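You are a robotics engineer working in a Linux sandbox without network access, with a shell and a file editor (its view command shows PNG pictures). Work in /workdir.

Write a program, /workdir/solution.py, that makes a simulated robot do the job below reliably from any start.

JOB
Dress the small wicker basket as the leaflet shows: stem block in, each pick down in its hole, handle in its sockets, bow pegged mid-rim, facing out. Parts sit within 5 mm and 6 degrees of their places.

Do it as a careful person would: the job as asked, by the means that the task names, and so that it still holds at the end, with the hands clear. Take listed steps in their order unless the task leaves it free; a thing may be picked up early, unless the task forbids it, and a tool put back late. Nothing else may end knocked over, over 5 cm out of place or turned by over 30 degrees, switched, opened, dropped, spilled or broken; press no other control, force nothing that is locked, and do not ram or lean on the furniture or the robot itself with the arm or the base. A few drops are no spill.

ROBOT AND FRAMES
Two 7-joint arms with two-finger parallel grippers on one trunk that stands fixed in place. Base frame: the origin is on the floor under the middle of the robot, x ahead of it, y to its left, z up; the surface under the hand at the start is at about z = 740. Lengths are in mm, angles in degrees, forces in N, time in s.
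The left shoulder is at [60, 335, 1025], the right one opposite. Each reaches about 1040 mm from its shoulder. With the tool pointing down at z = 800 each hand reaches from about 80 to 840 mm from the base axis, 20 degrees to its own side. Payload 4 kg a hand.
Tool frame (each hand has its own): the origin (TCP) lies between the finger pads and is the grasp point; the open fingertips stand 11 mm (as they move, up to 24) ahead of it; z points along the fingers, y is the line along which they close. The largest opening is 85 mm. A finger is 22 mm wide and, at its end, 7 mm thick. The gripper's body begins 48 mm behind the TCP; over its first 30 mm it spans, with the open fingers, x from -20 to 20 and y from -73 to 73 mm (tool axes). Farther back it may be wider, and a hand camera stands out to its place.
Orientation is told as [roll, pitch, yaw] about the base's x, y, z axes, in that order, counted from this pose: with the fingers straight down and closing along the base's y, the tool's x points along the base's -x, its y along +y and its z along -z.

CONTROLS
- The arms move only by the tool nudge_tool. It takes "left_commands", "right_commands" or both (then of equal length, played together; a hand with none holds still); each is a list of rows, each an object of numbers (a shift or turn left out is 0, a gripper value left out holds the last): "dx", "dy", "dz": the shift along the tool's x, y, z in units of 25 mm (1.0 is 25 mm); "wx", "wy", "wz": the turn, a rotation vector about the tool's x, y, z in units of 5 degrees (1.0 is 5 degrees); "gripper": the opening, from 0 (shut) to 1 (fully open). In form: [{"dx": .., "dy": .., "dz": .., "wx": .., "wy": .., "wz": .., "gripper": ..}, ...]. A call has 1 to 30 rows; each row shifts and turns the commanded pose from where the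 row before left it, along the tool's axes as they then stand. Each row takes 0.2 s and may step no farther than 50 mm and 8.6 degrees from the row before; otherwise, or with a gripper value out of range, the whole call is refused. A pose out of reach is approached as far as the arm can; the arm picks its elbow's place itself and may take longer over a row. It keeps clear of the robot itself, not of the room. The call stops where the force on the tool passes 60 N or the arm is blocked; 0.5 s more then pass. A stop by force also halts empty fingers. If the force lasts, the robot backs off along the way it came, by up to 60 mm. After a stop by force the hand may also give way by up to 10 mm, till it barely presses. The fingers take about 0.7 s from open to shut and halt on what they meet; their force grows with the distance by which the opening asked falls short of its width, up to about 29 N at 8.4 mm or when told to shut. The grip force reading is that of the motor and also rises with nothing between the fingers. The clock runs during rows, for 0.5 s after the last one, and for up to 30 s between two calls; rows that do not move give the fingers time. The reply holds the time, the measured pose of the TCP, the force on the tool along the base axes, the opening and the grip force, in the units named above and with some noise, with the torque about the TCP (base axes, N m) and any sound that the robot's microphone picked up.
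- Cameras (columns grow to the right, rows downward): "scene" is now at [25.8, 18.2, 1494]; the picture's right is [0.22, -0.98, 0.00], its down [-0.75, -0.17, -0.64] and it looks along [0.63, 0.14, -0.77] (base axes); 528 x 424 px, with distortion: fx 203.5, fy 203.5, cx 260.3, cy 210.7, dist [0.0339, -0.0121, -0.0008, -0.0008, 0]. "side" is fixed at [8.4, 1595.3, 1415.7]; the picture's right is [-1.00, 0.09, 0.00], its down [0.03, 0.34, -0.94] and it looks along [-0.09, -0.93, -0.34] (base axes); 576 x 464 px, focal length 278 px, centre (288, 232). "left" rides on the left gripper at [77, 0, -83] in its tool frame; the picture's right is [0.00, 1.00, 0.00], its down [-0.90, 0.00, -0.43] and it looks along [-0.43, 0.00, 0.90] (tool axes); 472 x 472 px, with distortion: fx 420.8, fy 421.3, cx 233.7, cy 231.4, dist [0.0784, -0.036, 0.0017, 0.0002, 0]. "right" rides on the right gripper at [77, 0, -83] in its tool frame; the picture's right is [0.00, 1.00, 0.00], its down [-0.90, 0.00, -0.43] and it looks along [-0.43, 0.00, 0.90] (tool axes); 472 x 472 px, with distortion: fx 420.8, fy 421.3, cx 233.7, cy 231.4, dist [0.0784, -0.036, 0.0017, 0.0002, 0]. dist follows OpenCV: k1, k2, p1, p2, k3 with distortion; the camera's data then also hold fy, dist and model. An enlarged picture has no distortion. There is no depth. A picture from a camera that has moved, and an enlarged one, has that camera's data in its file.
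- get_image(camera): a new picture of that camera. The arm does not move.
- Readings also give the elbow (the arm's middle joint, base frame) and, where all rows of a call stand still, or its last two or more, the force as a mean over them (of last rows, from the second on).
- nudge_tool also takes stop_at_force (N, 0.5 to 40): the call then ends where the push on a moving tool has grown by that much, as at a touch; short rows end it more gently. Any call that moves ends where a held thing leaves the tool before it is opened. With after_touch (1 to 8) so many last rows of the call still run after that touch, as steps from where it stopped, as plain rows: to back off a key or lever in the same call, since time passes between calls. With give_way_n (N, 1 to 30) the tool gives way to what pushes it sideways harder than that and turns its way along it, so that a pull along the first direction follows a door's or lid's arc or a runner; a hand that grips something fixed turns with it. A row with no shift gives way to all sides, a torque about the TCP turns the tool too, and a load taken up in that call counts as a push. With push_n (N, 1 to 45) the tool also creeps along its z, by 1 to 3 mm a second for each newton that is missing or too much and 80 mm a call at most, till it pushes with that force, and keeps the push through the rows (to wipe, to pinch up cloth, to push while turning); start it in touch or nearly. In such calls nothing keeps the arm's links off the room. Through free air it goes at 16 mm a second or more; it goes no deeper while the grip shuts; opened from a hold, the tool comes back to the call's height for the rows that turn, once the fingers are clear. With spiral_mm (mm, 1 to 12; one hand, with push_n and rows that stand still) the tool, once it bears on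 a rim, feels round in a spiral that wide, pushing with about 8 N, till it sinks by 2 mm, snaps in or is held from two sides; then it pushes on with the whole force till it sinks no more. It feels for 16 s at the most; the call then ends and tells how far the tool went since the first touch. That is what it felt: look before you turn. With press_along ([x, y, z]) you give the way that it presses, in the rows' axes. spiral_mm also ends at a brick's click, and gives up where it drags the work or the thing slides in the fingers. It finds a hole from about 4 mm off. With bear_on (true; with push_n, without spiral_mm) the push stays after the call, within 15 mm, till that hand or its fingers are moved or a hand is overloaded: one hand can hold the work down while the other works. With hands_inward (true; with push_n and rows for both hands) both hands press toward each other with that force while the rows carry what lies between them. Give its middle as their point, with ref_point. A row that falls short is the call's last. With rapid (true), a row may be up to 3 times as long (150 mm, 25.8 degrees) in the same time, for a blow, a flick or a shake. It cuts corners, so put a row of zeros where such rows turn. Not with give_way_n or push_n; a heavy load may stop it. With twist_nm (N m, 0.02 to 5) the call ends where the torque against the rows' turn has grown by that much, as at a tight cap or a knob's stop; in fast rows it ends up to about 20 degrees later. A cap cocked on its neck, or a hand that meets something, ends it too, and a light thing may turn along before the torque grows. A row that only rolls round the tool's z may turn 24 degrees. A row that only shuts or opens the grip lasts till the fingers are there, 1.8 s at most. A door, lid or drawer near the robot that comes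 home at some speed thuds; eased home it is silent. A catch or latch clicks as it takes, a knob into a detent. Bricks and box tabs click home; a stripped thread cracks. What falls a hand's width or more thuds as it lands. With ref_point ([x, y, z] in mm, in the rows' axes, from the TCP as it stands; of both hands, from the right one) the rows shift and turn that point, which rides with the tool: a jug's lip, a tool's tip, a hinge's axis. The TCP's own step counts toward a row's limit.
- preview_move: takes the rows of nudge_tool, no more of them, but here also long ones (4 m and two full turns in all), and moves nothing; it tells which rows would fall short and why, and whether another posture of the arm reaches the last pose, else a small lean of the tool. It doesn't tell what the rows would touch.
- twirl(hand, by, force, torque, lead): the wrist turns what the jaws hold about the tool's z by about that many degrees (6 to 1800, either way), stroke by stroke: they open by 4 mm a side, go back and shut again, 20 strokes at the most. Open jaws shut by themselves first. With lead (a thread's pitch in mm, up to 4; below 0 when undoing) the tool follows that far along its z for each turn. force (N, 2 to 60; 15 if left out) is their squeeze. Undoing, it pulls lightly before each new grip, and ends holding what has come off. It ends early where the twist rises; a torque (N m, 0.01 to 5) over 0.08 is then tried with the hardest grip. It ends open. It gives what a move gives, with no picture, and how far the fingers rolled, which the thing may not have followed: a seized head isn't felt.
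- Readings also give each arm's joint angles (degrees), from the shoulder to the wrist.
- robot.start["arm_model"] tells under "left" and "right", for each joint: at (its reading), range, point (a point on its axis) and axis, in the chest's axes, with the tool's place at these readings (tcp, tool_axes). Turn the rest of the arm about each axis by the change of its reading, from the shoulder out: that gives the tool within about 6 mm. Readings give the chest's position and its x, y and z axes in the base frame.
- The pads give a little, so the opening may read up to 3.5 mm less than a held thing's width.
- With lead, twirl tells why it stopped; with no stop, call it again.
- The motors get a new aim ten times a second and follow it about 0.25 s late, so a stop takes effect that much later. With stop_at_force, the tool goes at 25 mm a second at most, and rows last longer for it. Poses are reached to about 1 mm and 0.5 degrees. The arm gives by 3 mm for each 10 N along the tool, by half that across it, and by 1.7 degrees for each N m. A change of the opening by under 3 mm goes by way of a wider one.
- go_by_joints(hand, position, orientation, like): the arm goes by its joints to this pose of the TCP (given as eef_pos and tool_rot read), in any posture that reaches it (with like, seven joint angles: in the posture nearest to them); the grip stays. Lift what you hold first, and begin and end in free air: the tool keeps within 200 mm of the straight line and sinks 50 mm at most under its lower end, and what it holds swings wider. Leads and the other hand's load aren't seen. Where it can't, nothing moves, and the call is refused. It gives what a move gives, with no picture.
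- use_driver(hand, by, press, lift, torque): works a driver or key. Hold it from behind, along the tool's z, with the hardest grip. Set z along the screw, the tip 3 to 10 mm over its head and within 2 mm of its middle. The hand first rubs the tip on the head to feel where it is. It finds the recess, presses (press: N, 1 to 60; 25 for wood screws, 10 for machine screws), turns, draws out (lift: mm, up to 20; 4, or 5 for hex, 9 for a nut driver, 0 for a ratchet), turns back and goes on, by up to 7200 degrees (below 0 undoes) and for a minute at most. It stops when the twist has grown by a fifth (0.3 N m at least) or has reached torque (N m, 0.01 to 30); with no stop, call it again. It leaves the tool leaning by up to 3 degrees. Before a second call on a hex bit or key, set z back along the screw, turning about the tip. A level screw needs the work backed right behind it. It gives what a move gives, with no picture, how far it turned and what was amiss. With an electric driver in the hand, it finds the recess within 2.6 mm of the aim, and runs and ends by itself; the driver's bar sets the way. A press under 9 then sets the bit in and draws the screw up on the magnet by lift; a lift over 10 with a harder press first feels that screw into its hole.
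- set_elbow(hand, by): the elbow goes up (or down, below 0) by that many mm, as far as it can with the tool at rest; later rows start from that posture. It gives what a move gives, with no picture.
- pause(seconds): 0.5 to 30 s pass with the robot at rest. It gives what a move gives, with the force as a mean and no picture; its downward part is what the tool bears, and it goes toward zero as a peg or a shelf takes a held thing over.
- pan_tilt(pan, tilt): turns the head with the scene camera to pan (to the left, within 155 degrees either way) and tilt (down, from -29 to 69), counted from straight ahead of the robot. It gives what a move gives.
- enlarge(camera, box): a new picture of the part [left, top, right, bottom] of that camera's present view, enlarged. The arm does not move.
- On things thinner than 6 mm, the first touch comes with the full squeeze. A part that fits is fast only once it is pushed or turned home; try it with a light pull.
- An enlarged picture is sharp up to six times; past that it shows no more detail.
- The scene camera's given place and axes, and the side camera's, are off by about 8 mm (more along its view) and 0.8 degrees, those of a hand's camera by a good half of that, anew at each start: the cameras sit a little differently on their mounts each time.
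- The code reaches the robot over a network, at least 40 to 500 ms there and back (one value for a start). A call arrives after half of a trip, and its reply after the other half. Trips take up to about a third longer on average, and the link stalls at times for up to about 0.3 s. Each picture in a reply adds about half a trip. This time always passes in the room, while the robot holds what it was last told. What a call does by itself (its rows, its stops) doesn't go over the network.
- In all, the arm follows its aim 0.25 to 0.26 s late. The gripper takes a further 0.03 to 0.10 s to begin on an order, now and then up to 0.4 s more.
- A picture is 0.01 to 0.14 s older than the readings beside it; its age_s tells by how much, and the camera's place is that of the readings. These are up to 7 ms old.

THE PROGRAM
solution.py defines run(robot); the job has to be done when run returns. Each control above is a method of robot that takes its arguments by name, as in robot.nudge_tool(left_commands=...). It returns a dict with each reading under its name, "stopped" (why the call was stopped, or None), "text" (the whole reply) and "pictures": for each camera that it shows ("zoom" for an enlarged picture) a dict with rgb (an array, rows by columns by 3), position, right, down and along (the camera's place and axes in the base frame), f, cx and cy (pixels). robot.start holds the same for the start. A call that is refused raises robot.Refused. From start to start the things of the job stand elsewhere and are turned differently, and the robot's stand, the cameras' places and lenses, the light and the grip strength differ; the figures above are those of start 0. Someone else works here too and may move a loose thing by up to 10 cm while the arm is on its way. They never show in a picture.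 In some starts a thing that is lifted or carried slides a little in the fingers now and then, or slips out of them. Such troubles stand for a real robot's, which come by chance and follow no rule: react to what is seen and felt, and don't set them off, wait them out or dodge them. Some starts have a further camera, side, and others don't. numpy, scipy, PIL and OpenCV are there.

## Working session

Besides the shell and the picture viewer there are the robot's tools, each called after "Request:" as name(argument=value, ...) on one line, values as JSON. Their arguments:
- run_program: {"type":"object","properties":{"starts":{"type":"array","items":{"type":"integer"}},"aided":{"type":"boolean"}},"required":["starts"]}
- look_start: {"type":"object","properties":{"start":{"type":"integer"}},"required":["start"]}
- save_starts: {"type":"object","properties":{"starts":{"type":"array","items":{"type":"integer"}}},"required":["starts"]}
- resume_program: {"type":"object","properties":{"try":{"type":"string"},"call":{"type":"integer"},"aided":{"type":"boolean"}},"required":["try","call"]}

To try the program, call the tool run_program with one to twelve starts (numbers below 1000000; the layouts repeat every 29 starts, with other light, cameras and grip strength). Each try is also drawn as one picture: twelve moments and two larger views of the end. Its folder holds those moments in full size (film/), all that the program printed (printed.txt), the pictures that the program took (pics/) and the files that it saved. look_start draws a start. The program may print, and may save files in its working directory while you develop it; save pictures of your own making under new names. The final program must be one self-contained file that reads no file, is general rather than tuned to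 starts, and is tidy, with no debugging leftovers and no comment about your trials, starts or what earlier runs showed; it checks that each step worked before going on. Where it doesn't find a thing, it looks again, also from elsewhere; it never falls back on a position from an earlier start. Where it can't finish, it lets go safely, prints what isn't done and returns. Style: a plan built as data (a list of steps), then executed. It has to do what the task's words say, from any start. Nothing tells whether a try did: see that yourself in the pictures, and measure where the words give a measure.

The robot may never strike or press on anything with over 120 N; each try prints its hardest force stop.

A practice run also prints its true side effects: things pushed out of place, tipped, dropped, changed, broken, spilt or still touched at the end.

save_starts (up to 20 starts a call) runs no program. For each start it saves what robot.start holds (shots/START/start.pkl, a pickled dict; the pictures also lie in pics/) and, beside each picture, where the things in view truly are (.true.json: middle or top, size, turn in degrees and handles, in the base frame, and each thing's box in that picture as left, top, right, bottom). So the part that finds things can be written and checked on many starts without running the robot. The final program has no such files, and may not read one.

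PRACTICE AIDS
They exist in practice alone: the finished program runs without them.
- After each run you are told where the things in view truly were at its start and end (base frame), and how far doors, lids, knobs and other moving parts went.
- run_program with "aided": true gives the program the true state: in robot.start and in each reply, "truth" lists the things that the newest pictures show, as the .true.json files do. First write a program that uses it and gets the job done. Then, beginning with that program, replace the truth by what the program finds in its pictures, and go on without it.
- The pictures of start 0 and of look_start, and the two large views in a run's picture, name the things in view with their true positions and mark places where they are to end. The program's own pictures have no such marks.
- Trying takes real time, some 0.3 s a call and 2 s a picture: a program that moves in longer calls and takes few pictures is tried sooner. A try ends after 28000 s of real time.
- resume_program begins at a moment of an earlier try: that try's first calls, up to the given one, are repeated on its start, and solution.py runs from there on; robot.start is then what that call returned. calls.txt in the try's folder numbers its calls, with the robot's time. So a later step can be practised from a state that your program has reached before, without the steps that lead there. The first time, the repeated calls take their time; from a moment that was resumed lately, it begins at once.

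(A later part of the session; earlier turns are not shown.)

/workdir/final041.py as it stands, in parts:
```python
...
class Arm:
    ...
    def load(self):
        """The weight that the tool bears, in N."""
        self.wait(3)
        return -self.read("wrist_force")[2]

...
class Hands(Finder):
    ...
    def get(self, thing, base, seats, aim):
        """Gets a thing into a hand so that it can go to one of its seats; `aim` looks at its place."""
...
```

View /workdir/tmp/end041.png

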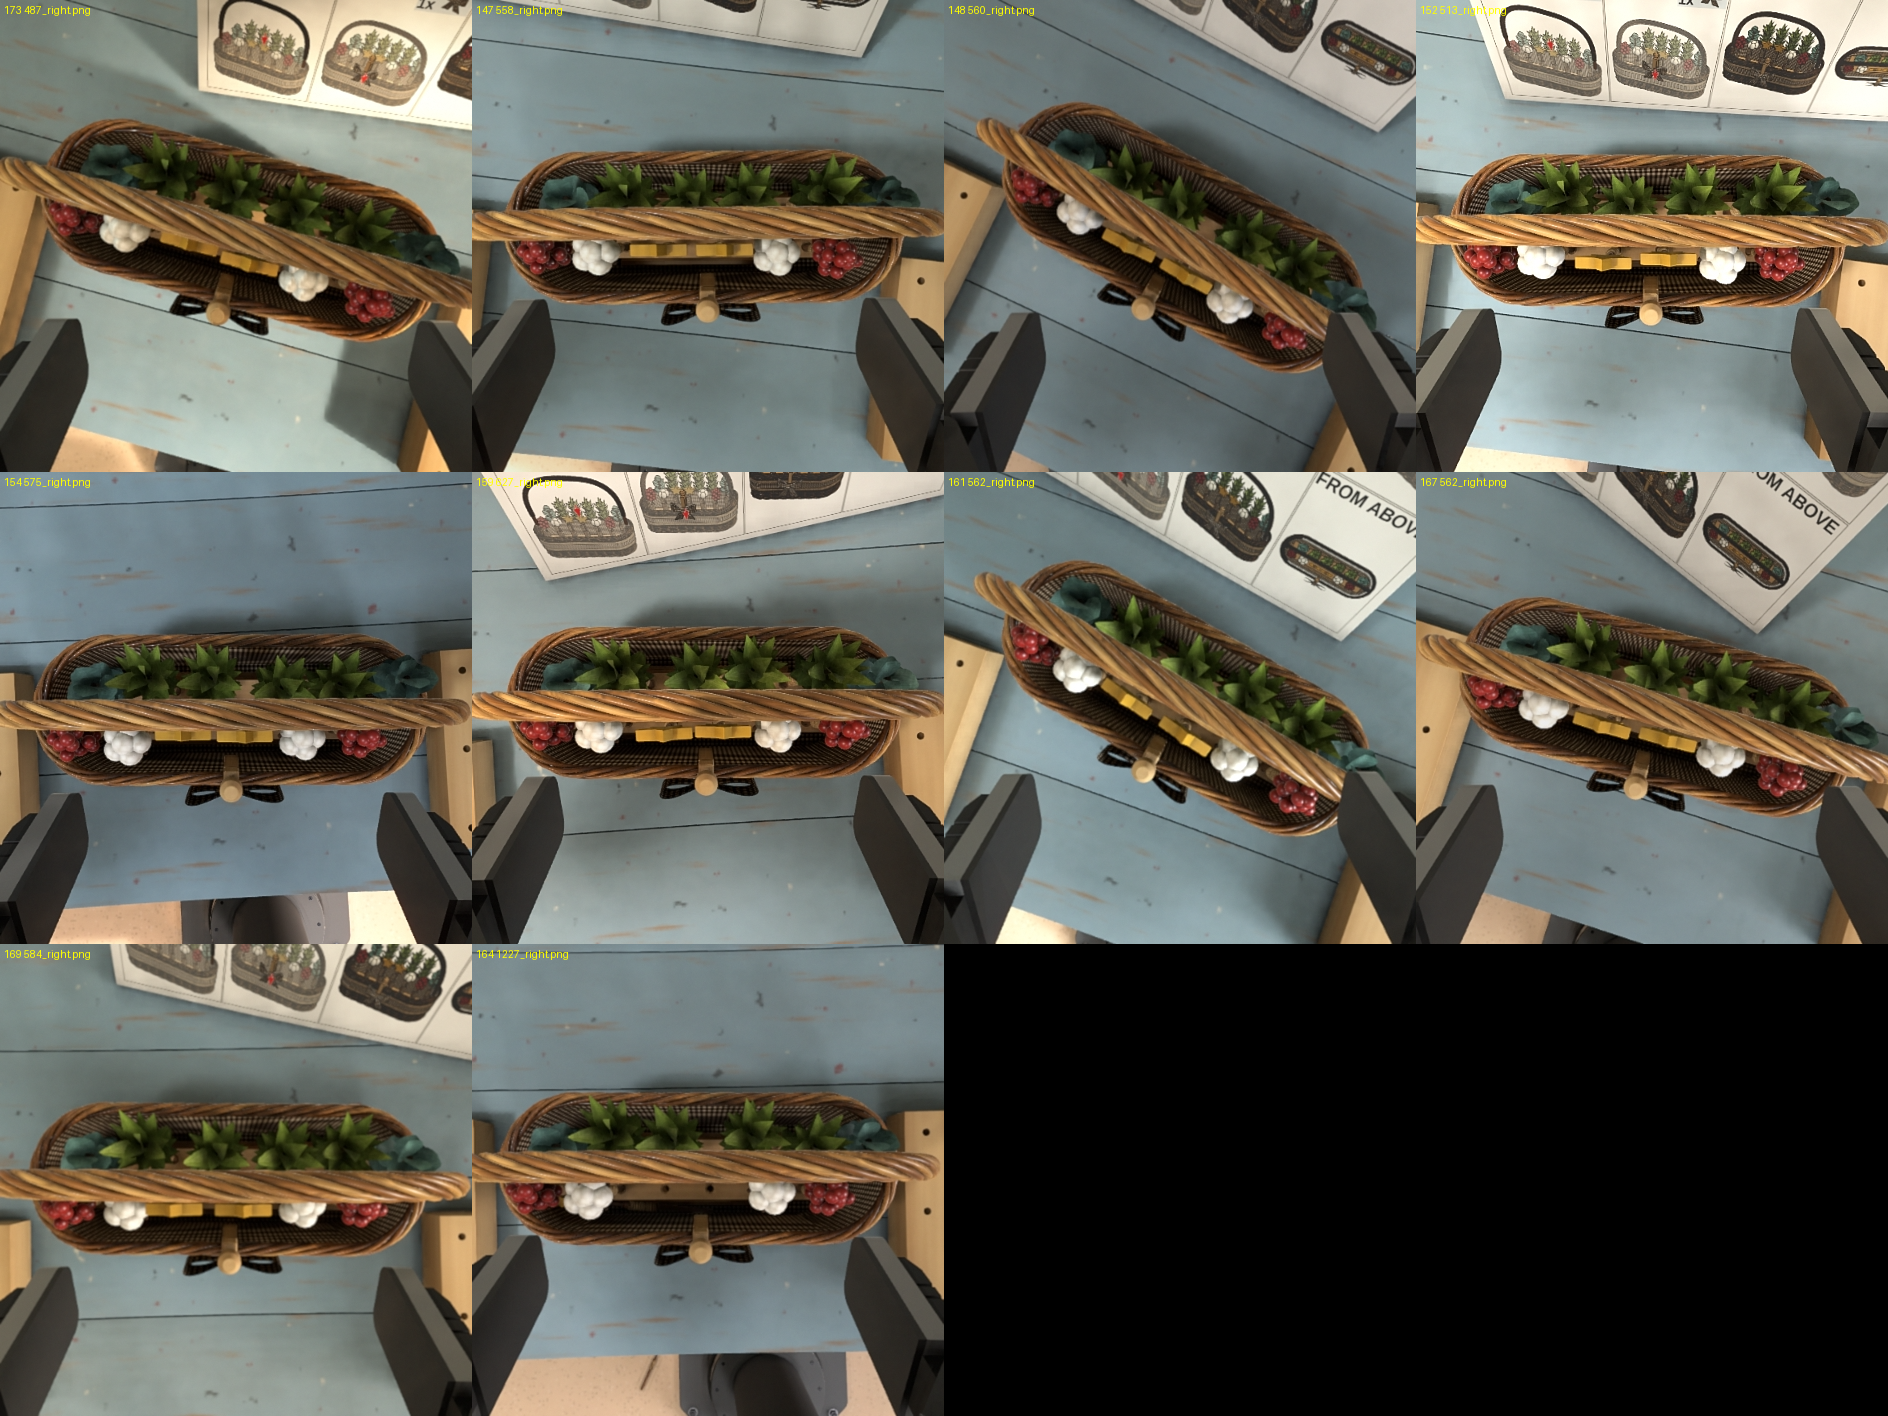

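```bash
cd /workdir; cat runs/041_start161/pics/562_right.json; ls runs/041_start161/pics/*.png | sed 's/.*\///' | sort -n | tail -14; grep -n "^class \|^def \|^    def " src/*.py | cut -c1-140 | head -260
```

```text
{"position": [613.7, 173.9, 1184.4], "right": [0.3482, -0.9374, -0.0024], "down": [-0.9374, -0.3481, 0.0111], "along": [-0.0112, -0.0016, -0.9999], "f": 420.8, "cx": 233.7, "cy": 231.4, "fy": 421.3, "dist": [0.0784, -0.036, 0.0017, 0.0002, 0], "model": "radial", "age_s": 0.029}408_left.png
425_zoom.png
428_zoom.png
432_zoom.png
435_left.png
455_left.png
474_zoom.png
477_zoom.png
481_zoom.png
502_left.png
505_left.png
508_left.png
536_left.png
562_right.png
src/a_base.py:23:def note(*words):
src/a_base.py:27:class Trouble(Exception):
src/a_base.py:31:class OutOfReach(Trouble):
src/a_base.py:35:class Deferred(Trouble):
src/a_base.py:45:def norm(vectors):
src/a_base.py:49:def unit(vector):
src/a_base.py:53:def wrap(angle, period=360):
src/a_base.py:57:def heading(vector):
src/a_base.py:61:def level(angle):
src/a_base.py:66:def spin(vector):
src/a_base.py:70:def spin_of(matrix):
src/a_base.py:74:def pose_of(place, axes=np.eye(3)):
src/a_base.py:80:def standing(x, y, z, yaw):
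src/a_base.py:85:def yaw_of(pose):
src/a_base.py:89:def inverse(pose):
src/a_base.py:93:def placed(pose, points):
src/a_base.py:97:def shifted(pose, shift):
src/a_base.py:101:def turned(point, turn):
src/a_base.py:106:def turn_between(first, second):
src/a_base.py:110:def tilt_of(pose):
src/a_base.py:114:def between(first, second, share):
src/a_base.py:119:def leaning(toward, tilt):
src/a_base.py:125:def grid(first, second):
src/a_base.py:130:def at_height(points, z):
src/a_base.py:137:class View:
src/a_base.py:140:    def __init__(self, picture, mount=np.zeros(6)):
src/a_base.py:154:    def cast(self):
src/a_base.py:160:    def within(self, pose):
src/a_base.py:166:    def project(self, points):
src/a_base.py:178:    def shows(self, points, border=3):
src/a_base.py:182:    def colours(self, points):
src/a_base.py:190:    def tones_of(self, colours):
src/a_base.py:195:    def tones(self, points):
src/a_base.py:198:    def wood(self, points):
src/b_robot.py:14:class Rig:
src/b_robot.py:17:    def __init__(self, robot):
src/b_robot.py:23:    def call(self, control, **arguments):
src/b_robot.py:31:    def picture(self, camera, box=None):
src/b_robot.py:36:    def scene_view(self, points, mount=np.zeros(6)):
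src/b_robot.py:47:class Arm:
src/b_robot.py:48:    def __init__(self, rig, name, side):
src/b_robot.py:61:    def read(self, key):
src/b_robot.py:65:    def pose(self):
src/b_robot.py:70:    def width(self):
src/b_robot.py:74:    def twisted(self):
src/b_robot.py:81:    def wrist_and_elbow(self, pose):
src/b_robot.py:88:    def links(self, pose):
src/b_robot.py:93:    def reach(self, pose):
src/b_robot.py:111:    def lift_elbow(self):
src/b_robot.py:118:    def rows(self, path, step, turn):
src/b_robot.py:130:    def send(self, rows, **options):
src/b_robot.py:141:    def check_hold(self, stop=None):
src/b_robot.py:148:    def move(self, *path, step=45, turn=8):
src/b_robot.py:160:    def wait(self, rows=1):
src/b_robot.py:163:    def feel(self, goal, force, step=5):
src/b_robot.py:171:    def load(self):
src/b_robot.py:176:    def probe(self, sway):
src/b_robot.py:186:    def joints_to(self, pose, posture):
src/b_robot.py:195:    def settle(self, pose, points=np.zeros(3), tolerance=0.6):
src/b_robot.py:205:    def grip(self, opening):
src/b_robot.py:210:    def view(self):
src/b_robot.py:215:def viewing(point, distance, axes):
src/c_parts.py:34:def rectangle(size, grow=0.0, pitch=4.0):
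src/c_parts.py:46:def oval(radius, z, pitch=4.0):
src/c_parts.py:59:def filled(size, pitch=4.0):
src/c_parts.py:65:def balls(points, radius):
src/c_parts.py:71:def lowest(solids):
src/c_parts.py:75:def box_balls(size, radius=10):
src/c_parts.py:80:def head_balls(kind, *parts):
src/c_parts.py:84:def handle_line():
src/c_parts.py:115:class Thing:
src/c_parts.py:128:    def at_home(self):
src/c_parts.py:131:    def balls(self, pose=None):
src/c_parts.py:136:def lying(kind, toward):
src/d_vision.py:12:def box_marks(size):
src/d_vision.py:18:def ring(radius, angles):
src/d_vision.py:33:def best_places(layers, cells, yaws, count, allowed):
src/d_vision.py:52:def candidates(views, kind, count, area=WORK_AREA, taken=()):
src/d_vision.py:58:    def wood_at(z):
src/d_vision.py:68:def fit_level(pose, misfit, scale):
src/d_vision.py:70:    def posed(values):
src/d_vision.py:79:def fit_outline(view, pose, outline):
src/d_vision.py:102:def dark_spot(view, point, radius):
src/d_vision.py:122:def block_holes(view, pose, reach, swing, among=range(12)):
src/d_vision.py:138:def fit_block(pose, holes, slack=2):
src/d_vision.py:148:def fit_held_block(view, pose):
src/d_vision.py:162:    def posed(values):
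src/d_vision.py:171:def head_shares(view, pose):
src/d_vision.py:182:def find_rod(view, tip, axis, radius, length, reach):
src/d_vision.py:194:    def along_line(image, offsets):
src/d_vision.py:222:def fit_hold(hold, pinch, sightings):
src/d_vision.py:228:    def posed(values):
src/d_vision.py:231:    def misfits(values):
src/d_vision.py:246:def fit_mount(block, sightings, leeway):
src/d_vision.py:248:    def posed(values):
src/d_vision.py:251:    def misfits(values):
src/d_vision2.py:10:class Sight:
src/d_vision2.py:13:    def __init__(self, view, kind, known):
src/d_vision2.py:35:    def tuft(self, light):
src/d_vision2.py:42:    def cover(self, solids, grow, share):
src/d_vision2.py:50:    def read(self, image, pixels):
src/d_vision2.py:54:    def locate(self, points):
src/d_vision2.py:60:    def heads(self, points):
src/d_vision2.py:65:    def rods(self, points, radius):
src/d_vision2.py:75:def star_face():
src/d_vision2.py:90:def at_poses(poses, points):
src/d_vision2.py:94:def evidence(sights, kind, poses):
src/d_vision2.py:103:def is_at(sights, kind, pose):
src/d_vision2.py:116:def likeness(sights, kind, poses, obstacles):
src/d_vision2.py:128:def polish(sights, kind, pose, obstacles):
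src/d_vision2.py:133:    def posed(values):
src/d_vision2.py:146:def head_places(sights, middle, count):
src/d_vision2.py:158:def all_directions(count=5000):
src/d_vision2.py:164:def find_pick(sights, kind, middle, obstacles):
src/e_room.py:5:def fingertip(opening):
src/e_room.py:11:def hand_boxes(opening):
src/e_room.py:23:def table_gap(pose, opening):
src/e_room.py:28:def hand_gap(pose, opening, obstacles):
src/e_room.py:37:def ball_gap(first, second):
src/e_room.py:43:def gap_at(arm, pose, obstacles):
src/e_room.py:53:def poses_along(path, pitch=12):
src/e_room.py:60:def detours(arm, start, goal):
src/e_room.py:76:def route(arm, goal, obstacles):
src/e_room.py:82:    def passable(leg, margin, slope, least_reach):
src/e_room.py:101:def aloft(arm, pose, shares=(0,)):
src/e_room.py:111:def ways_out(thing, hand, obstacles):
src/e_room.py:126:class Pinch:
src/e_room.py:137:class Move:
src/e_room.py:153:    def goal(self):
src/e_room.py:168:def ahead_for(depth, tilt):
src/e_room.py:174:def upright_pinches(kind):
src/e_room.py:189:def fallen_pinches(kind):
src/e_room.py:208:def pinches_for(thing):
src/e_room.py:220:def hand_way(pose, opening, straight, obstacles):
src/e_room.py:232:def ending(arms, tool, pinch, drops, obstacles):
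src/e_room.py:255:def beginning(arms, thing, pinch, obstacles):
src/e_room.py:270:def plan_move(arms, thing, pinches, base, seats, obstacles, slack=0):
src/e_room.py:296:def replan(move, rolls, obstacles):
src/e_room.py:311:def plan_look(arm, point, distance, toward, lean, obstacles):
src/e_room.py:326:def fingertip_at(point, axes):
src/e_room.py:331:def plan_touch(arm, point, obstacles):
src/e_room.py:347:def plan_hook(arm, block, obstacles):
src/e_room.py:359:def plan_poke(arm, bow, obstacles):
src/e_room.py:370:def showings(held, rod, spots, backdrop):
src/e_room.py:388:def plan_showing(arm, tip, length, spots, backdrop, obstacles):
src/e_room.py:407:    def price(three):
src/f_job.py:5:class Room:
src/f_job.py:8:    def __init__(self, robot):
src/f_job.py:13:    def add(self, kind, pose, support=None):
src/f_job.py:17:    def relocate(self, thing, pose):
src/f_job.py:25:    def standing_things(self, *ignored):
src/f_job.py:29:    def obstacles(self, *ignored):
src/f_job.py:32:    def on_table(self, points):
src/f_job.py:38:    def nearest_arm(self, point):
src/f_job.py:41:    def go(self, arm, pose):
src/f_job.py:64:    def park(self, arm):
src/f_job.py:69:    def park_both(self):
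src/f_job.py:73:    def travel(self, arm, pose):
src/f_job.py:79:    def approach(self, arm, pose):
src/f_job.py:83:    def look(self, arm, point, distance, toward, lean=(0, 0, 0)):
src/f_job.py:91:    def look_round(self, point, distance):
src/f_job.py:99:    def get_ready(self):
src/f_job.py:116:class Finder(Room):
src/f_job.py:117:    def __init__(self, robot):
src/f_job.py:122:    def take_survey(self):
src/f_job.py:131:    def rough_poses(self, kind, *ignored):
src/f_job.py:144:    def search_block(self):
src/f_job.py:156:    def calibrate(self):
src/f_job.py:163:    def calibrate_arm(self, arm, block):
src/f_job.py:197:    def outline_pose(self, arm, kind, rough, point=None):
src/f_job.py:210:    def search(self, kind, *ignored):
src/f_job.py:220:    def find_rack(self):
src/f_job.py:235:    def find_handle(self):
src/f_job.py:239:    def find_bow(self):
src/f_job.py:243:    def find_basket(self):
src/f_job.py:246:    def locate_basket(self, arm, point=None):
src/f_job.py:257:    def locate_block(self, arm):
src/f_job.py:280:    def locate_hole(self, arm, number):
src/f_job.py:290:    def sights(self, thing, point, distance):
src/f_job.py:293:    def find_fallen(self, thing, *places):
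src/f_job.py:331:class Hands(Finder):
src/f_job.py:332:    def __init__(self, robot):
src/f_job.py:337:    def holding(self):
src/f_job.py:340:    def take(self, move):
src/f_job.py:371:    def carrying(self, arm, pose):
src/f_job.py:381:    def draw_out(self, arm, thing, tare):
src/f_job.py:392:    def release(self, move):
src/f_job.py:399:    def lay_down(self, move):
src/f_job.py:406:    def table_places(self, thing, turns):
src/f_job.py:419:    def choose_move(self, thing, base, seats):
src/f_job.py:435:    def fallen_moves(self, thing, base, seats, obstacles, slack):
src/f_job.py:453:    def get(self, thing, base, seats, aim):
src/f_job.py:468:    def measure_hold(self, move):
src/f_job.py:505:    def remeasure(self, move):
src/f_job.py:518:    def way_down(self, move, heights):
src/f_job.py:528:    def insert(self, move, aim):
src/f_job.py:558:    def touch(self, arm, thing, top, force):
src/f_job.py:569:    def stands_at(self, arm, thing, pose):
src/f_job.py:579:    def press_home(self, arm, thing):
src/f_job.py:584:    def feel_for(self, thing, seats):
src/f_job.py:594:    def back_off(self):
src/f_job.py:603:    def let_go(self):
src/f_job.py:622:class Job(Hands):
src/f_job.py:623:    def __init__(self, robot):
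src/f_job.py:629:    def out_of_time(self):
src/f_job.py:632:    def free_block(self, arm):
src/f_job.py:645:    def fetch_block(self):
src/f_job.py:664:    def lower_block(self, move):
src/f_job.py:686:    def seat_block(self):
src/f_job.py:704:    def plant(self, number):
src/f_job.py:729:    def check_picks(self):
src/f_job.py:738:    def fit_handle(self):
src/f_job.py:748:    def lower_bow(self, move):
src/f_job.py:773:    def peg_bow(self):
src/f_job.py:784:    def straighten_bow(self, arm):
src/g_plan.py:10:class Step:
src/g_plan.py:38:def carry_out(job, name, action, arguments=(), attempts=ATTEMPTS):
src/g_plan.py:55:def run(robot):
```

```bash
cd /workdir; cat src/f_job.py | sed -n 1,420p
```

```text
# ---------------------------------------------------------------- moving about and looking

class Room:
    """The robot and the things that it knows of."""

    def __init__(self, robot):
        self.rig = Rig(robot)
        self.arms = self.rig.arms
        self.things = []

    def add(self, kind, pose, support=None):
        self.things.append(Thing(kind, pose, pose, support))
        return self.things[-1]

    def relocate(self, thing, pose):
        """Notes a thing's new pose; what stands in it goes along."""
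        change = pose @ inverse(thing.pose)
        thing.pose = pose
        for other in self.things:
            if other.support is thing:
                self.relocate(other, change @ other.pose)

    def standing_things(self, *ignored):
        ignored += tuple(arm.held for arm in self.arms)
        return [thing for thing in self.things if not thing.lost and thing not in ignored]

    def obstacles(self, *ignored):
        return np.vstack([np.zeros((0, 4))] + [thing.balls() for thing in self.standing_things(*ignored)])

    def on_table(self, points):
        """Whether points lie over the stretch of table that the racks mark out."""
        corners = np.vstack([placed(thing.pose, OUTLINES["rack"][0]) for thing in self.things
                             if thing.kind == "rack"])[:, :2]
        return np.all((points[..., :2] > corners.min(0) - 12) & (points[..., :2] < corners.max(0) + 12))

    def nearest_arm(self, point):
        return min(self.arms, key=lambda arm: norm(arm.shoulder - point))

    def go(self, arm, pose):
        """Moves a hand along a free way or, failing that, high over everything by its joints."""
        path, step = None, 30 if arm.held else 45
        if not arm.twisted:
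            with suppress(OutOfReach):
                path = route(arm, pose, self.obstacles())
        if path is None:
            note("by joints", arm.name, arm.read("joint angles"))
            with suppress(OutOfReach):
                arm.move(*route(arm, aloft(arm, arm.aim), self.obstacles()), step=step)
            if gap_at(arm, arm.aim, self.obstacles()) < 15:
                raise OutOfReach(f"the {arm.name} hand has no room to turn")
            try:
                arm.joints_to(aloft(arm, pose, (0, 0.3, 0.6, 1)), EASY_POSTURE)
            except Trouble:
                arm.joints_to(aloft(arm, arm.rest), EASY_POSTURE)
            path = route(arm, pose, self.obstacles())
        if min(tilt_of(arm.aim), tilt_of(pose)) > 140:
            return arm.move(*path, step=step)
        for waypoint in path:
            arm.move(waypoint, step=step)
            arm.lift_elbow()

    def park(self, arm):
        if norm(arm.aim[:3, 3] - arm.rest[:3, 3]) > 20 or arm.twisted:
            self.go(arm, arm.rest)
            arm.lift_elbow()

    def park_both(self):
        for arm in self.arms:
            self.park(arm)

    def travel(self, arm, pose):
        for other in self.arms:
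            if other is not arm:
                self.park(other)
        self.go(arm, pose)

    def approach(self, arm, pose):
        self.travel(arm, pose)
        arm.settle(pose, tolerance=2.5)

    def look(self, arm, point, distance, toward, lean=(0, 0, 0)):
        self.travel(arm, plan_look(arm, point, distance, toward, lean, self.obstacles()))
        if arm.held is None:
            arm.lift_elbow()
            if arm.opening < FULL_OPENING:
                arm.grip(FULL_OPENING)
        return arm.view()

    def look_round(self, point, distance):
        """Views of a point from as many sides as can be reached."""
        arm, views = self.nearest_arm(point), []
        for lean in ((0, 0, 0), (26, 0, 0), (0, 22, 0), (-26, 0, 0), (0, -26, 0)):
            with suppress(OutOfReach):
                views.append(self.look(arm, point, distance, heading(point - arm.shoulder) / 2, lean))
        return views

    def get_ready(self):
        for arm in self.arms:
            arm.move(shifted(arm.aim, UP * max(0, arm.rest[2, 3] - 20 - arm.aim[2, 3])))
        for arm in self.arms:
            arm.joints_to(arm.rest, EASY_POSTURE)


# ---------------------------------------------------------------- finding the things

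# The swing and tilt of the hand, the camera's distance, and the place looked at beside the block's middle.
CALIBRATION_VIEWS = [(0, 25, 330, 0, 0), (-55, 25, 330, 50, 30), (55, 25, 330, -40, -30),
                     (25, 48, 340, 0, 0), (-25, 5, 340, 0, 0), (0, 25, 440, 70, -50)]
LOOK_DISTANCES = {"rack": 420, "holder": 450, "stand": 370, "basket": 340}
SEARCH_PLACES = [np.array([x, y, TABLE + 40]) for x, ys in ((470, (-300, -20, 260, 520)), (680, (420, 130, -160)))
                 for y in ys]


class Finder(Room):
    def __init__(self, robot):
        super().__init__(robot)
        self.block = self.basket = self.handle = self.bow = None
        self.survey = []

    def take_survey(self):
        """Pictures of the whole work area from the head."""
        self.park_both()
        (near, far), (right, left) = WORK_AREA
        edges = np.linspace(right, left, 4)
        self.survey = [self.rig.scene_view([(near, y, TABLE) for y in sides]
                                           + [(far, y, TABLE + 110) for y in sides]).picture
                       for sides in zip(edges, edges[1:])]

    def rough_poses(self, kind, *ignored):
        """Places where a thing may be: by the head's pictures, by new ones, and by the hands' cameras."""
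        taken = [thing.pose[:3, 3] for thing in self.standing_things(*ignored) if thing.kind in MARKS]
        for fresh in (False, True) if self.survey else (True,):
            if fresh:
                self.take_survey()
            views = [View(picture, self.arms[0].scene_mount) for picture in self.survey]
            yield from candidates(views, kind, 2, taken=taken)
        for place in SEARCH_PLACES:
            with suppress(Trouble):
                views.append(self.look(self.nearest_arm(place), place, 540, 0))
        yield from candidates(views[len(self.survey):], kind, 4, taken=taken)

    def search_block(self):
        """Finds the block anywhere on the table; gives the arm that saw it and its pose."""
        self.survey = []
        for rough in self.rough_poses("block", self.block):
            arm = self.nearest_arm(rough[:3, 3])
            with suppress(Trouble):
                view = self.look(arm, placed(rough, UP * BLOCK[2]), 360, yaw_of(rough))
                pose, count = fit_block(rough, block_holes(view, rough, 50, 8), 6)
                if count >= 8:
                    return arm, pose
        raise Trouble("the stem block is not to be seen")

    def calibrate(self):
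        """Finds the block and learns on its holes how the cameras really sit."""
        first, pose = self.search_block()
        for arm in sorted(self.arms, key=lambda arm: arm is not first):
            pose = self.calibrate_arm(arm, pose)
        self.block = self.add("block", standing(*pose[:2, 3], TABLE, yaw_of(pose)))

    def calibrate_arm(self, arm, block):
        def sighting(view):
            holes = block_holes(view, block, 30, 3)
            if fit_block(block, holes, 7)[1] < max(5, len(holes)):
                return []
            return [(view.picture, list(holes), view.project(list(holes.values())))]

        sightings = []
        top = placed(block, UP * BLOCK[2])
        facing = heading(top - arm.shoulder) / 2
        for swing, tilt, distance, x, y in CALIBRATION_VIEWS:
            poses = [viewing(top + [x, y, 0], distance,
                             leaning(facing + swing * share - arm.side * turn, tilt + lean))
                     for lean in (0, 10, -10) for share, turn in ((1, 0), (1, 20), (0.5, 20), (0, 30))]
            poses = [shifted(pose, UP * max(0, TABLE + 255 - pose[2, 3])) for pose in poses]
            for pose in [pose for pose in poses if arm.reach(pose) > 10][:3]:
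                with suppress(Trouble):
                    self.travel(arm, pose)
                    sightings += sighting(arm.view())
                    break
        if len(sightings) < 4:
            raise Trouble("too few views of the block's holes")
        mount, block, scatter = fit_mount(block, sightings, np.array([5, 5, 5, .5, .5, .5, 50, 50, 3, 10]))
        note("calibrated", arm.name, len(sightings), mount, block[:3, 3], yaw_of(block), scatter)
        if scatter > 0.6:
            raise Trouble("the views of the block do not agree")
        arm.mount = mount
        self.park(arm)
        sightings = sighting(self.rig.scene_view(placed(block, rectangle(BLOCK, 25)[0])))
        if not sightings:
            raise Trouble("the head camera does not show the block's holes")
        arm.scene_mount = fit_mount(block, sightings, np.array([8, 8, 14, .8, .8, .8] + [0.01] * 4))[0]
        return block

    def outline_pose(self, arm, kind, rough, point=None):
        """Looks down on a thing's rough place and fits its outline: the pose and the view, or None."""
        outline = OUTLINES[kind]
        for slant in (0, 15):
            point = placed(rough, UP * outline[0][0, 2]) if point is None or slant else point
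            view = self.look(arm, point, LOOK_DISTANCES[kind], wrap(yaw_of(rough), 180), (0, -slant, 0))
            pose, share = fit_outline(view, rough, outline)
            note(kind, pose[:3, 3], yaw_of(pose), share)
            if share > 0.42 and norm(pose[:2, 3] - rough[:2, 3]) < 15:
                return pose, view
            rough = candidates([view], kind, 1, [(middle - 130, middle + 130) for middle in rough[:2, 3]])[0]
        return None

    def search(self, kind, *ignored):
        """Finds a thing anywhere on the table by its outline; gives its pose and a view of it."""
        for rough in self.rough_poses(kind, *ignored):
            with suppress(Trouble):
                found = self.outline_pose(self.nearest_arm(rough[:3, 3]), kind, rough)
                if found and all(norm(thing.pose[:2, 3] - found[0][:2, 3]) > 55
                                 for thing in self.standing_things(*ignored) if thing.kind == kind):
                    return found
        raise Trouble(f"the {kind} is not to be seen")

    def find_rack(self):
        pose, view = self.search("rack")
        feet = [pose @ pose_of(foot) for foot in RACK_FEET]
        shares = np.array([list(head_shares(view, foot).values()) for foot in feet])
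        note("heads", [list(LENGTHS)[i][:3] for i in shares.argmax(1)], shares.max(1))
        if shares.max(1).min() < 0.6:
            views = [view] + self.look_round(placed(pose, UP * 100), 360)
            shares = np.mean([[list(head_shares(view, foot).values()) for foot in feet] for view in views], 0)
        if np.sum(shares.max(1) > 0.4) < 4:
            raise Trouble("the rack's picks are not to be seen")
        rack = self.add("rack", pose)
        for foot, share in zip(feet, shares):
            if share.max() > 0.3:
                self.add(list(LENGTHS)[share.argmax()], foot, rack)

    def find_handle(self):
        holder = self.add("holder", self.search("holder")[0])
        self.handle = self.add("handle", holder.pose @ HANDLE_IN_HOLDER, holder)

    def find_bow(self):
        stand = self.add("stand", self.search("stand")[0])
        self.bow = self.add("bow", stand.pose @ BOW_ON_STAND, stand)

    def find_basket(self):
        self.basket = self.add("basket", self.search("basket")[0])

    def locate_basket(self, arm, point=None):
        """Notes where the basket, and all that is in it, stands now; gives a view of it."""
        found = self.outline_pose(arm, "basket", self.basket.pose, point)
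        if not found and arm.held is None:
            self.survey = []
            found = self.outline_pose(arm, "basket", self.search("basket", self.basket, self.block)[0])
        if not found:
            raise Trouble("the basket is not to be seen")
        self.relocate(self.basket, found[0])
        return found[1]

    def locate_block(self, arm):
        """Notes where the block lies now, on the table or in the basket."""
        block, seat = self.block, self.basket.pose @ BLOCK_SEAT
        for _ in range(3):
            last = standing(*block.pose[:2, 3], TABLE, yaw_of(block.pose))
            view = self.look(arm, placed(last, UP * BLOCK[2]), 380, yaw_of(last))
            options = [(last, 12, 4, None), (last, 115, 36, None)]
            if norm(last[:2, 3] - seat[:2, 3]) < 60:
                options.insert(0, (seat, 25, 8, self.basket))
            fits = [(*fit_block(rough, block_holes(view, rough, reach, swing), 2), support)
                    for rough, reach, swing, support in options]
            pose, count, support = max(fits, key=lambda fit: fit[1] + 1.5 * (fit[2] is not None))
            note("block", pose[:3, 3], yaw_of(pose), [fit[1] for fit in fits])
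            if count < 6:
                break
            block.pose = pose
            if count > 10 or support and count > 8:
                block.support, block.lost = support, False
                return
        block.lost = True
        block.pose = self.search_block()[1]
        raise Trouble("the stem block was not where it had been")

    def locate_hole(self, arm, number):
        """Shifts the block's noted pose so that this hole is where the hand's camera sees it."""
        block = self.block
        view = self.locate_basket(arm, placed(block.pose, BLOCK_HOLES[number] * [1, 0.7, 1]))
        holes = block_holes(view, block.pose, 5, 0, [index for index in range(12) if index not in self.planted])
        shifts = {index: hole - placed(block.pose, BLOCK_HOLES[index]) for index, hole in holes.items()}
        note("hole", number, len(holes), shifts.get(number))
        if number in shifts or len(shifts) > 1:
            self.relocate(block, shifted(block.pose, shifts.get(number, np.median(list(shifts.values()), 0))))

    def sights(self, thing, point, distance):
        return [Sight(view, thing.kind, self.standing_things(thing)) for view in self.look_round(point, distance)]

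    def find_fallen(self, thing, *places):
        """Looks for a lost pick: round where it was last, then all over the table.

        It may stand in one of the places, each a base and a seat on it, or still where it was at first.
        """
        middle = SHAPES[thing.kind][:, :3].mean(0)
        last = at_height(placed(thing.pose, middle), TABLE + 50)
        self.locate_basket(self.nearest_arm(last))
        places = [(thing.home, None)] + [(base.pose @ seat, base) for base, seat in places]
        for point in [last] + sorted(SEARCH_PLACES, key=lambda place: norm(place - last))[:5]:
            sights = self.sights(thing, point, 470)
            found = [place for place in places if is_at(sights, thing.kind, place[0])]
            if not found:
                score, pose = find_pick(sights, thing.kind, point, self.obstacles(thing))
                note("likeness", score)
                if score > 0.35:
                    point = placed(pose, middle)
                    sights += self.sights(thing, point, 340)
                    score, pose = find_pick(sights, thing.kind, point, self.obstacles(thing))
                    note("found", thing.kind, score, pose is not None and (placed(pose, middle), tilt_of(pose)))
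                    found = [place for place in places if is_at(sights, thing.kind, place[0])]
                    found += [(pose, None)] * int(score > 0.42)
            if found:
                thing.pose, thing.support, thing.lost = *found[0], False
                return
        raise Deferred(f"the {thing.kind} is not to be seen")


# ---------------------------------------------------------------- handling

# What goes into holes: the rods' tips, their radius, the length that shows, and the holes' depth.
RODS = {"handle": (np.array([(HANDLE_SPAN, 0, 0), (-HANDLE_SPAN, 0, 0)]), 4.5, 26, SOCKET_DEPTH),
        **dict.fromkeys(LENGTHS, (np.zeros((1, 3)), STEM / 2, 75, HOLE_DEPTH))}
TOPS = {"handle": HANDLE_TOP + 7, "bow": KNOB + 9, **LENGTHS}
HOVER = 112
SLACKS = (0, 3, 6)


class Hands(Finder):
    def __init__(self, robot):
        super().__init__(robot)
        self.move = None
        self.backdrop = None

    def holding(self):
        return self.move is not None and self.move.arm.held is not None

    def take(self, move):
        arm, thing, pinch = move.arm, move.thing, move.pinch
        tool = thing.pose @ pinch.tool
        over = shifted(tool, move.ways[0] * 60)
        note("take", thing.kind, arm.name, "az", heading(pinch.tool[:3, 1]) + 90, "tilt", 180 - tilt_of(pinch.tool),
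             "at", pinch.point[2], "drop", move.drop, "base", move.base and move.base.kind, "lean", 180 - tilt_of(tool))
        thing.foiled += (tool,)
        arm.grip(pinch.width + pinch.room)
        self.approach(arm, over)
        if thing is self.block and fit_block(thing.pose, block_holes(arm.view(), thing.pose, 2.5, 1))[1] < 4:
            raise Trouble("the stem block has been moved")
        tare = 0 if thing.at_home else arm.load()
        stopped = arm.feel(tool, 5) and norm(arm.pose[:3, 3] - tool[:3, 3]) > 5
        if not stopped:
            arm.settle(tool, tolerance=1.0)
            arm.grip(0)
        note("gripped", stopped, arm.width, arm.read("wrist_force"))
        hold = inverse(arm.pose) @ thing.pose
        got = not stopped and 0.2 * pinch.width < arm.width < pinch.width + 7
        if got and not thing.at_home and thing is not self.block:
            got = self.draw_out(arm, thing, tare)
        if not got:
            thing.lost = True
            arm.grip(pinch.width + pinch.room)
            arm.move(over, step=15)
            raise Trouble(f"the fingers did not get the {thing.kind}")
        arm.held, arm.hold, arm.held_width = thing, hold, arm.width
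        self.move, thing.support, thing.foiled = move, None, ()
        lifted = shifted(arm.aim, UP * max(0, tool[2, 3] + 36 - arm.aim[2, 3]))
        arm.move(*poses_along([arm.aim, lifted], 10), self.carrying(arm, shifted(lifted, UP * 34)), step=18)

    def carrying(self, arm, pose):
        """The pose, changed where there is room so that an upright pick's head leans toward the free table."""
        tip = (pose @ arm.hold)[:3, 3]
        toward = heading(placed(self.basket.pose, [-90, 0, 0]) - tip)
        for lean in (12, 7) if arm.held.kind in LENGTHS and arm.held.at_home else ():
            swung = turned(tip, level(toward + 90) * lean) @ pose
            if arm.reach(swung) > 12 and gap_at(arm, swung, self.obstacles()) > 6:
                return swung
        return pose

    def draw_out(self, arm, thing, tare):
        """Gently frees a fallen thing that has been pinched; tells whether it came, and came alone."""
        start = arm.aim
        for way in ways_out(thing, start, self.obstacles(thing)):
            came = not arm.feel(shifted(start, way * 45), 4) and arm.load() - tare < 1.8
            note("drawn", way, came, arm.load() - tare)
            if came:
                return arm.width > 1.5
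            arm.feel(start, 6)
        return False

    def release(self, move):
        arm = move.arm
        move.thing.pose, move.thing.support, arm.held = move.goal, move.base, None
        arm.grip(move.pinch.width + 6)
        arm.wait(2)
        arm.move(shifted(arm.aim, move.ways[1] * 60), step=15)

    def lay_down(self, move):
        tool = move.goal @ inverse(move.arm.hold)
        self.travel(move.arm, shifted(tool, UP * 50))
        move.arm.feel(shifted(tool, UP * move.drop), 3)
        move.thing.lost = True
        self.release(move)

    def table_places(self, thing, turns):
        """Free poses for a thing on the table before the basket, the roomiest first."""
        obstacles, options = self.obstacles(thing), []
        for turn, ahead, aside in itertools.product(turns, range(100, 241, 20), range(-90, 91, 30)):
            shape = thing.balls(pose_of(np.zeros(3), turn))
            place = placed(self.basket.pose, [-ahead, aside, 0]) - shape[:, :3].mean(0)
            pose = pose_of(at_height(place, TABLE + 1 - lowest(shape)), turn)
            shape = thing.balls(pose)
            if self.on_table(shape):
                gaps = cdist(shape[:, :2], obstacles[:, :2]) - shape[:, 3:] - obstacles[:, 3]
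                options.append((min(gaps.min(), 60) - 0.05 * ahead - 0.02 * abs(aside), pose))
        return [pose for _, pose in sorted(options, key=lambda option: -option[0])]

    def choose_move(self, thing, base, seats):
        """A move to one of the seats or, for a fallen pick, to a place from which there is one."""
```

```bash
cd /workdir; cmp solution.py final041.py && echo same; cat > tmp/rect.py <<'E'
import json,sys,numpy as np,cv2
def rect(f,cx,cy,z,yaw,W=140,H=70,s=6):
    d=json.load(open(f[:-4]+'.json')); im=cv2.imread(f)
    u,v=np.meshgrid(np.arange(-W,W,1/s),np.arange(-H,H,1/s))
    a=np.radians(yaw); ex=np.array([np.cos(a),np.sin(a),0]); ey=np.array([-np.sin(a),np.cos(a),0])
    P=np.array([cx,cy,z])-u[...,None]*ey-v[...,None]*ex-np.array(d['position'])
    x=P@d['right']/(P@d['along']); y=P@d['down']/(P@d['along'])
    k=d.get('dist',[0]*5); r=x*x+y*y; g=1+k[0]*r+k[1]*r*r
    xd=x*g+2*k[2]*x*y+k[3]*(r+2*x*x); yd=y*g+k[2]*(r+2*y*y)+2*k[3]*x*y
    return cv2.remap(im,(d['f']*xd+d['cx']).astype('f'),(d.get('fy',d['f'])*yd+d['cy']).astype('f'),cv2.INTER_CUBIC)
if __name__=='__main__':
    ims=[]
    for n in ['562_right','508_left','536_left']:
        f=f'runs/041_start161/pics/{n}.png'; d=json.load(open(f[:-4]+'.json'))
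        p=np.array(d['position']); al=np.array(d['along']); c=p+al*(850-p[2])/al[2]; print(n,c,al)
        ims.append(rect(f,c[0],c[1],850,-10,W=160,H=70,s=4))
    cv2.imwrite('tmp/r161.png',np.vstack(ims))
E
python tmp/rect.py
```

```text
same
562_right [609.95434543 173.36490649 850.        ] [-0.0112 -0.0016 -0.9999]
508_left [611.32655266 173.43411341 850.        ] [-0.0113  0.0013 -0.9999]
536_left [610.25426543 173.93973397 850.        ] [-0.0124  0.0064 -0.9999]
```

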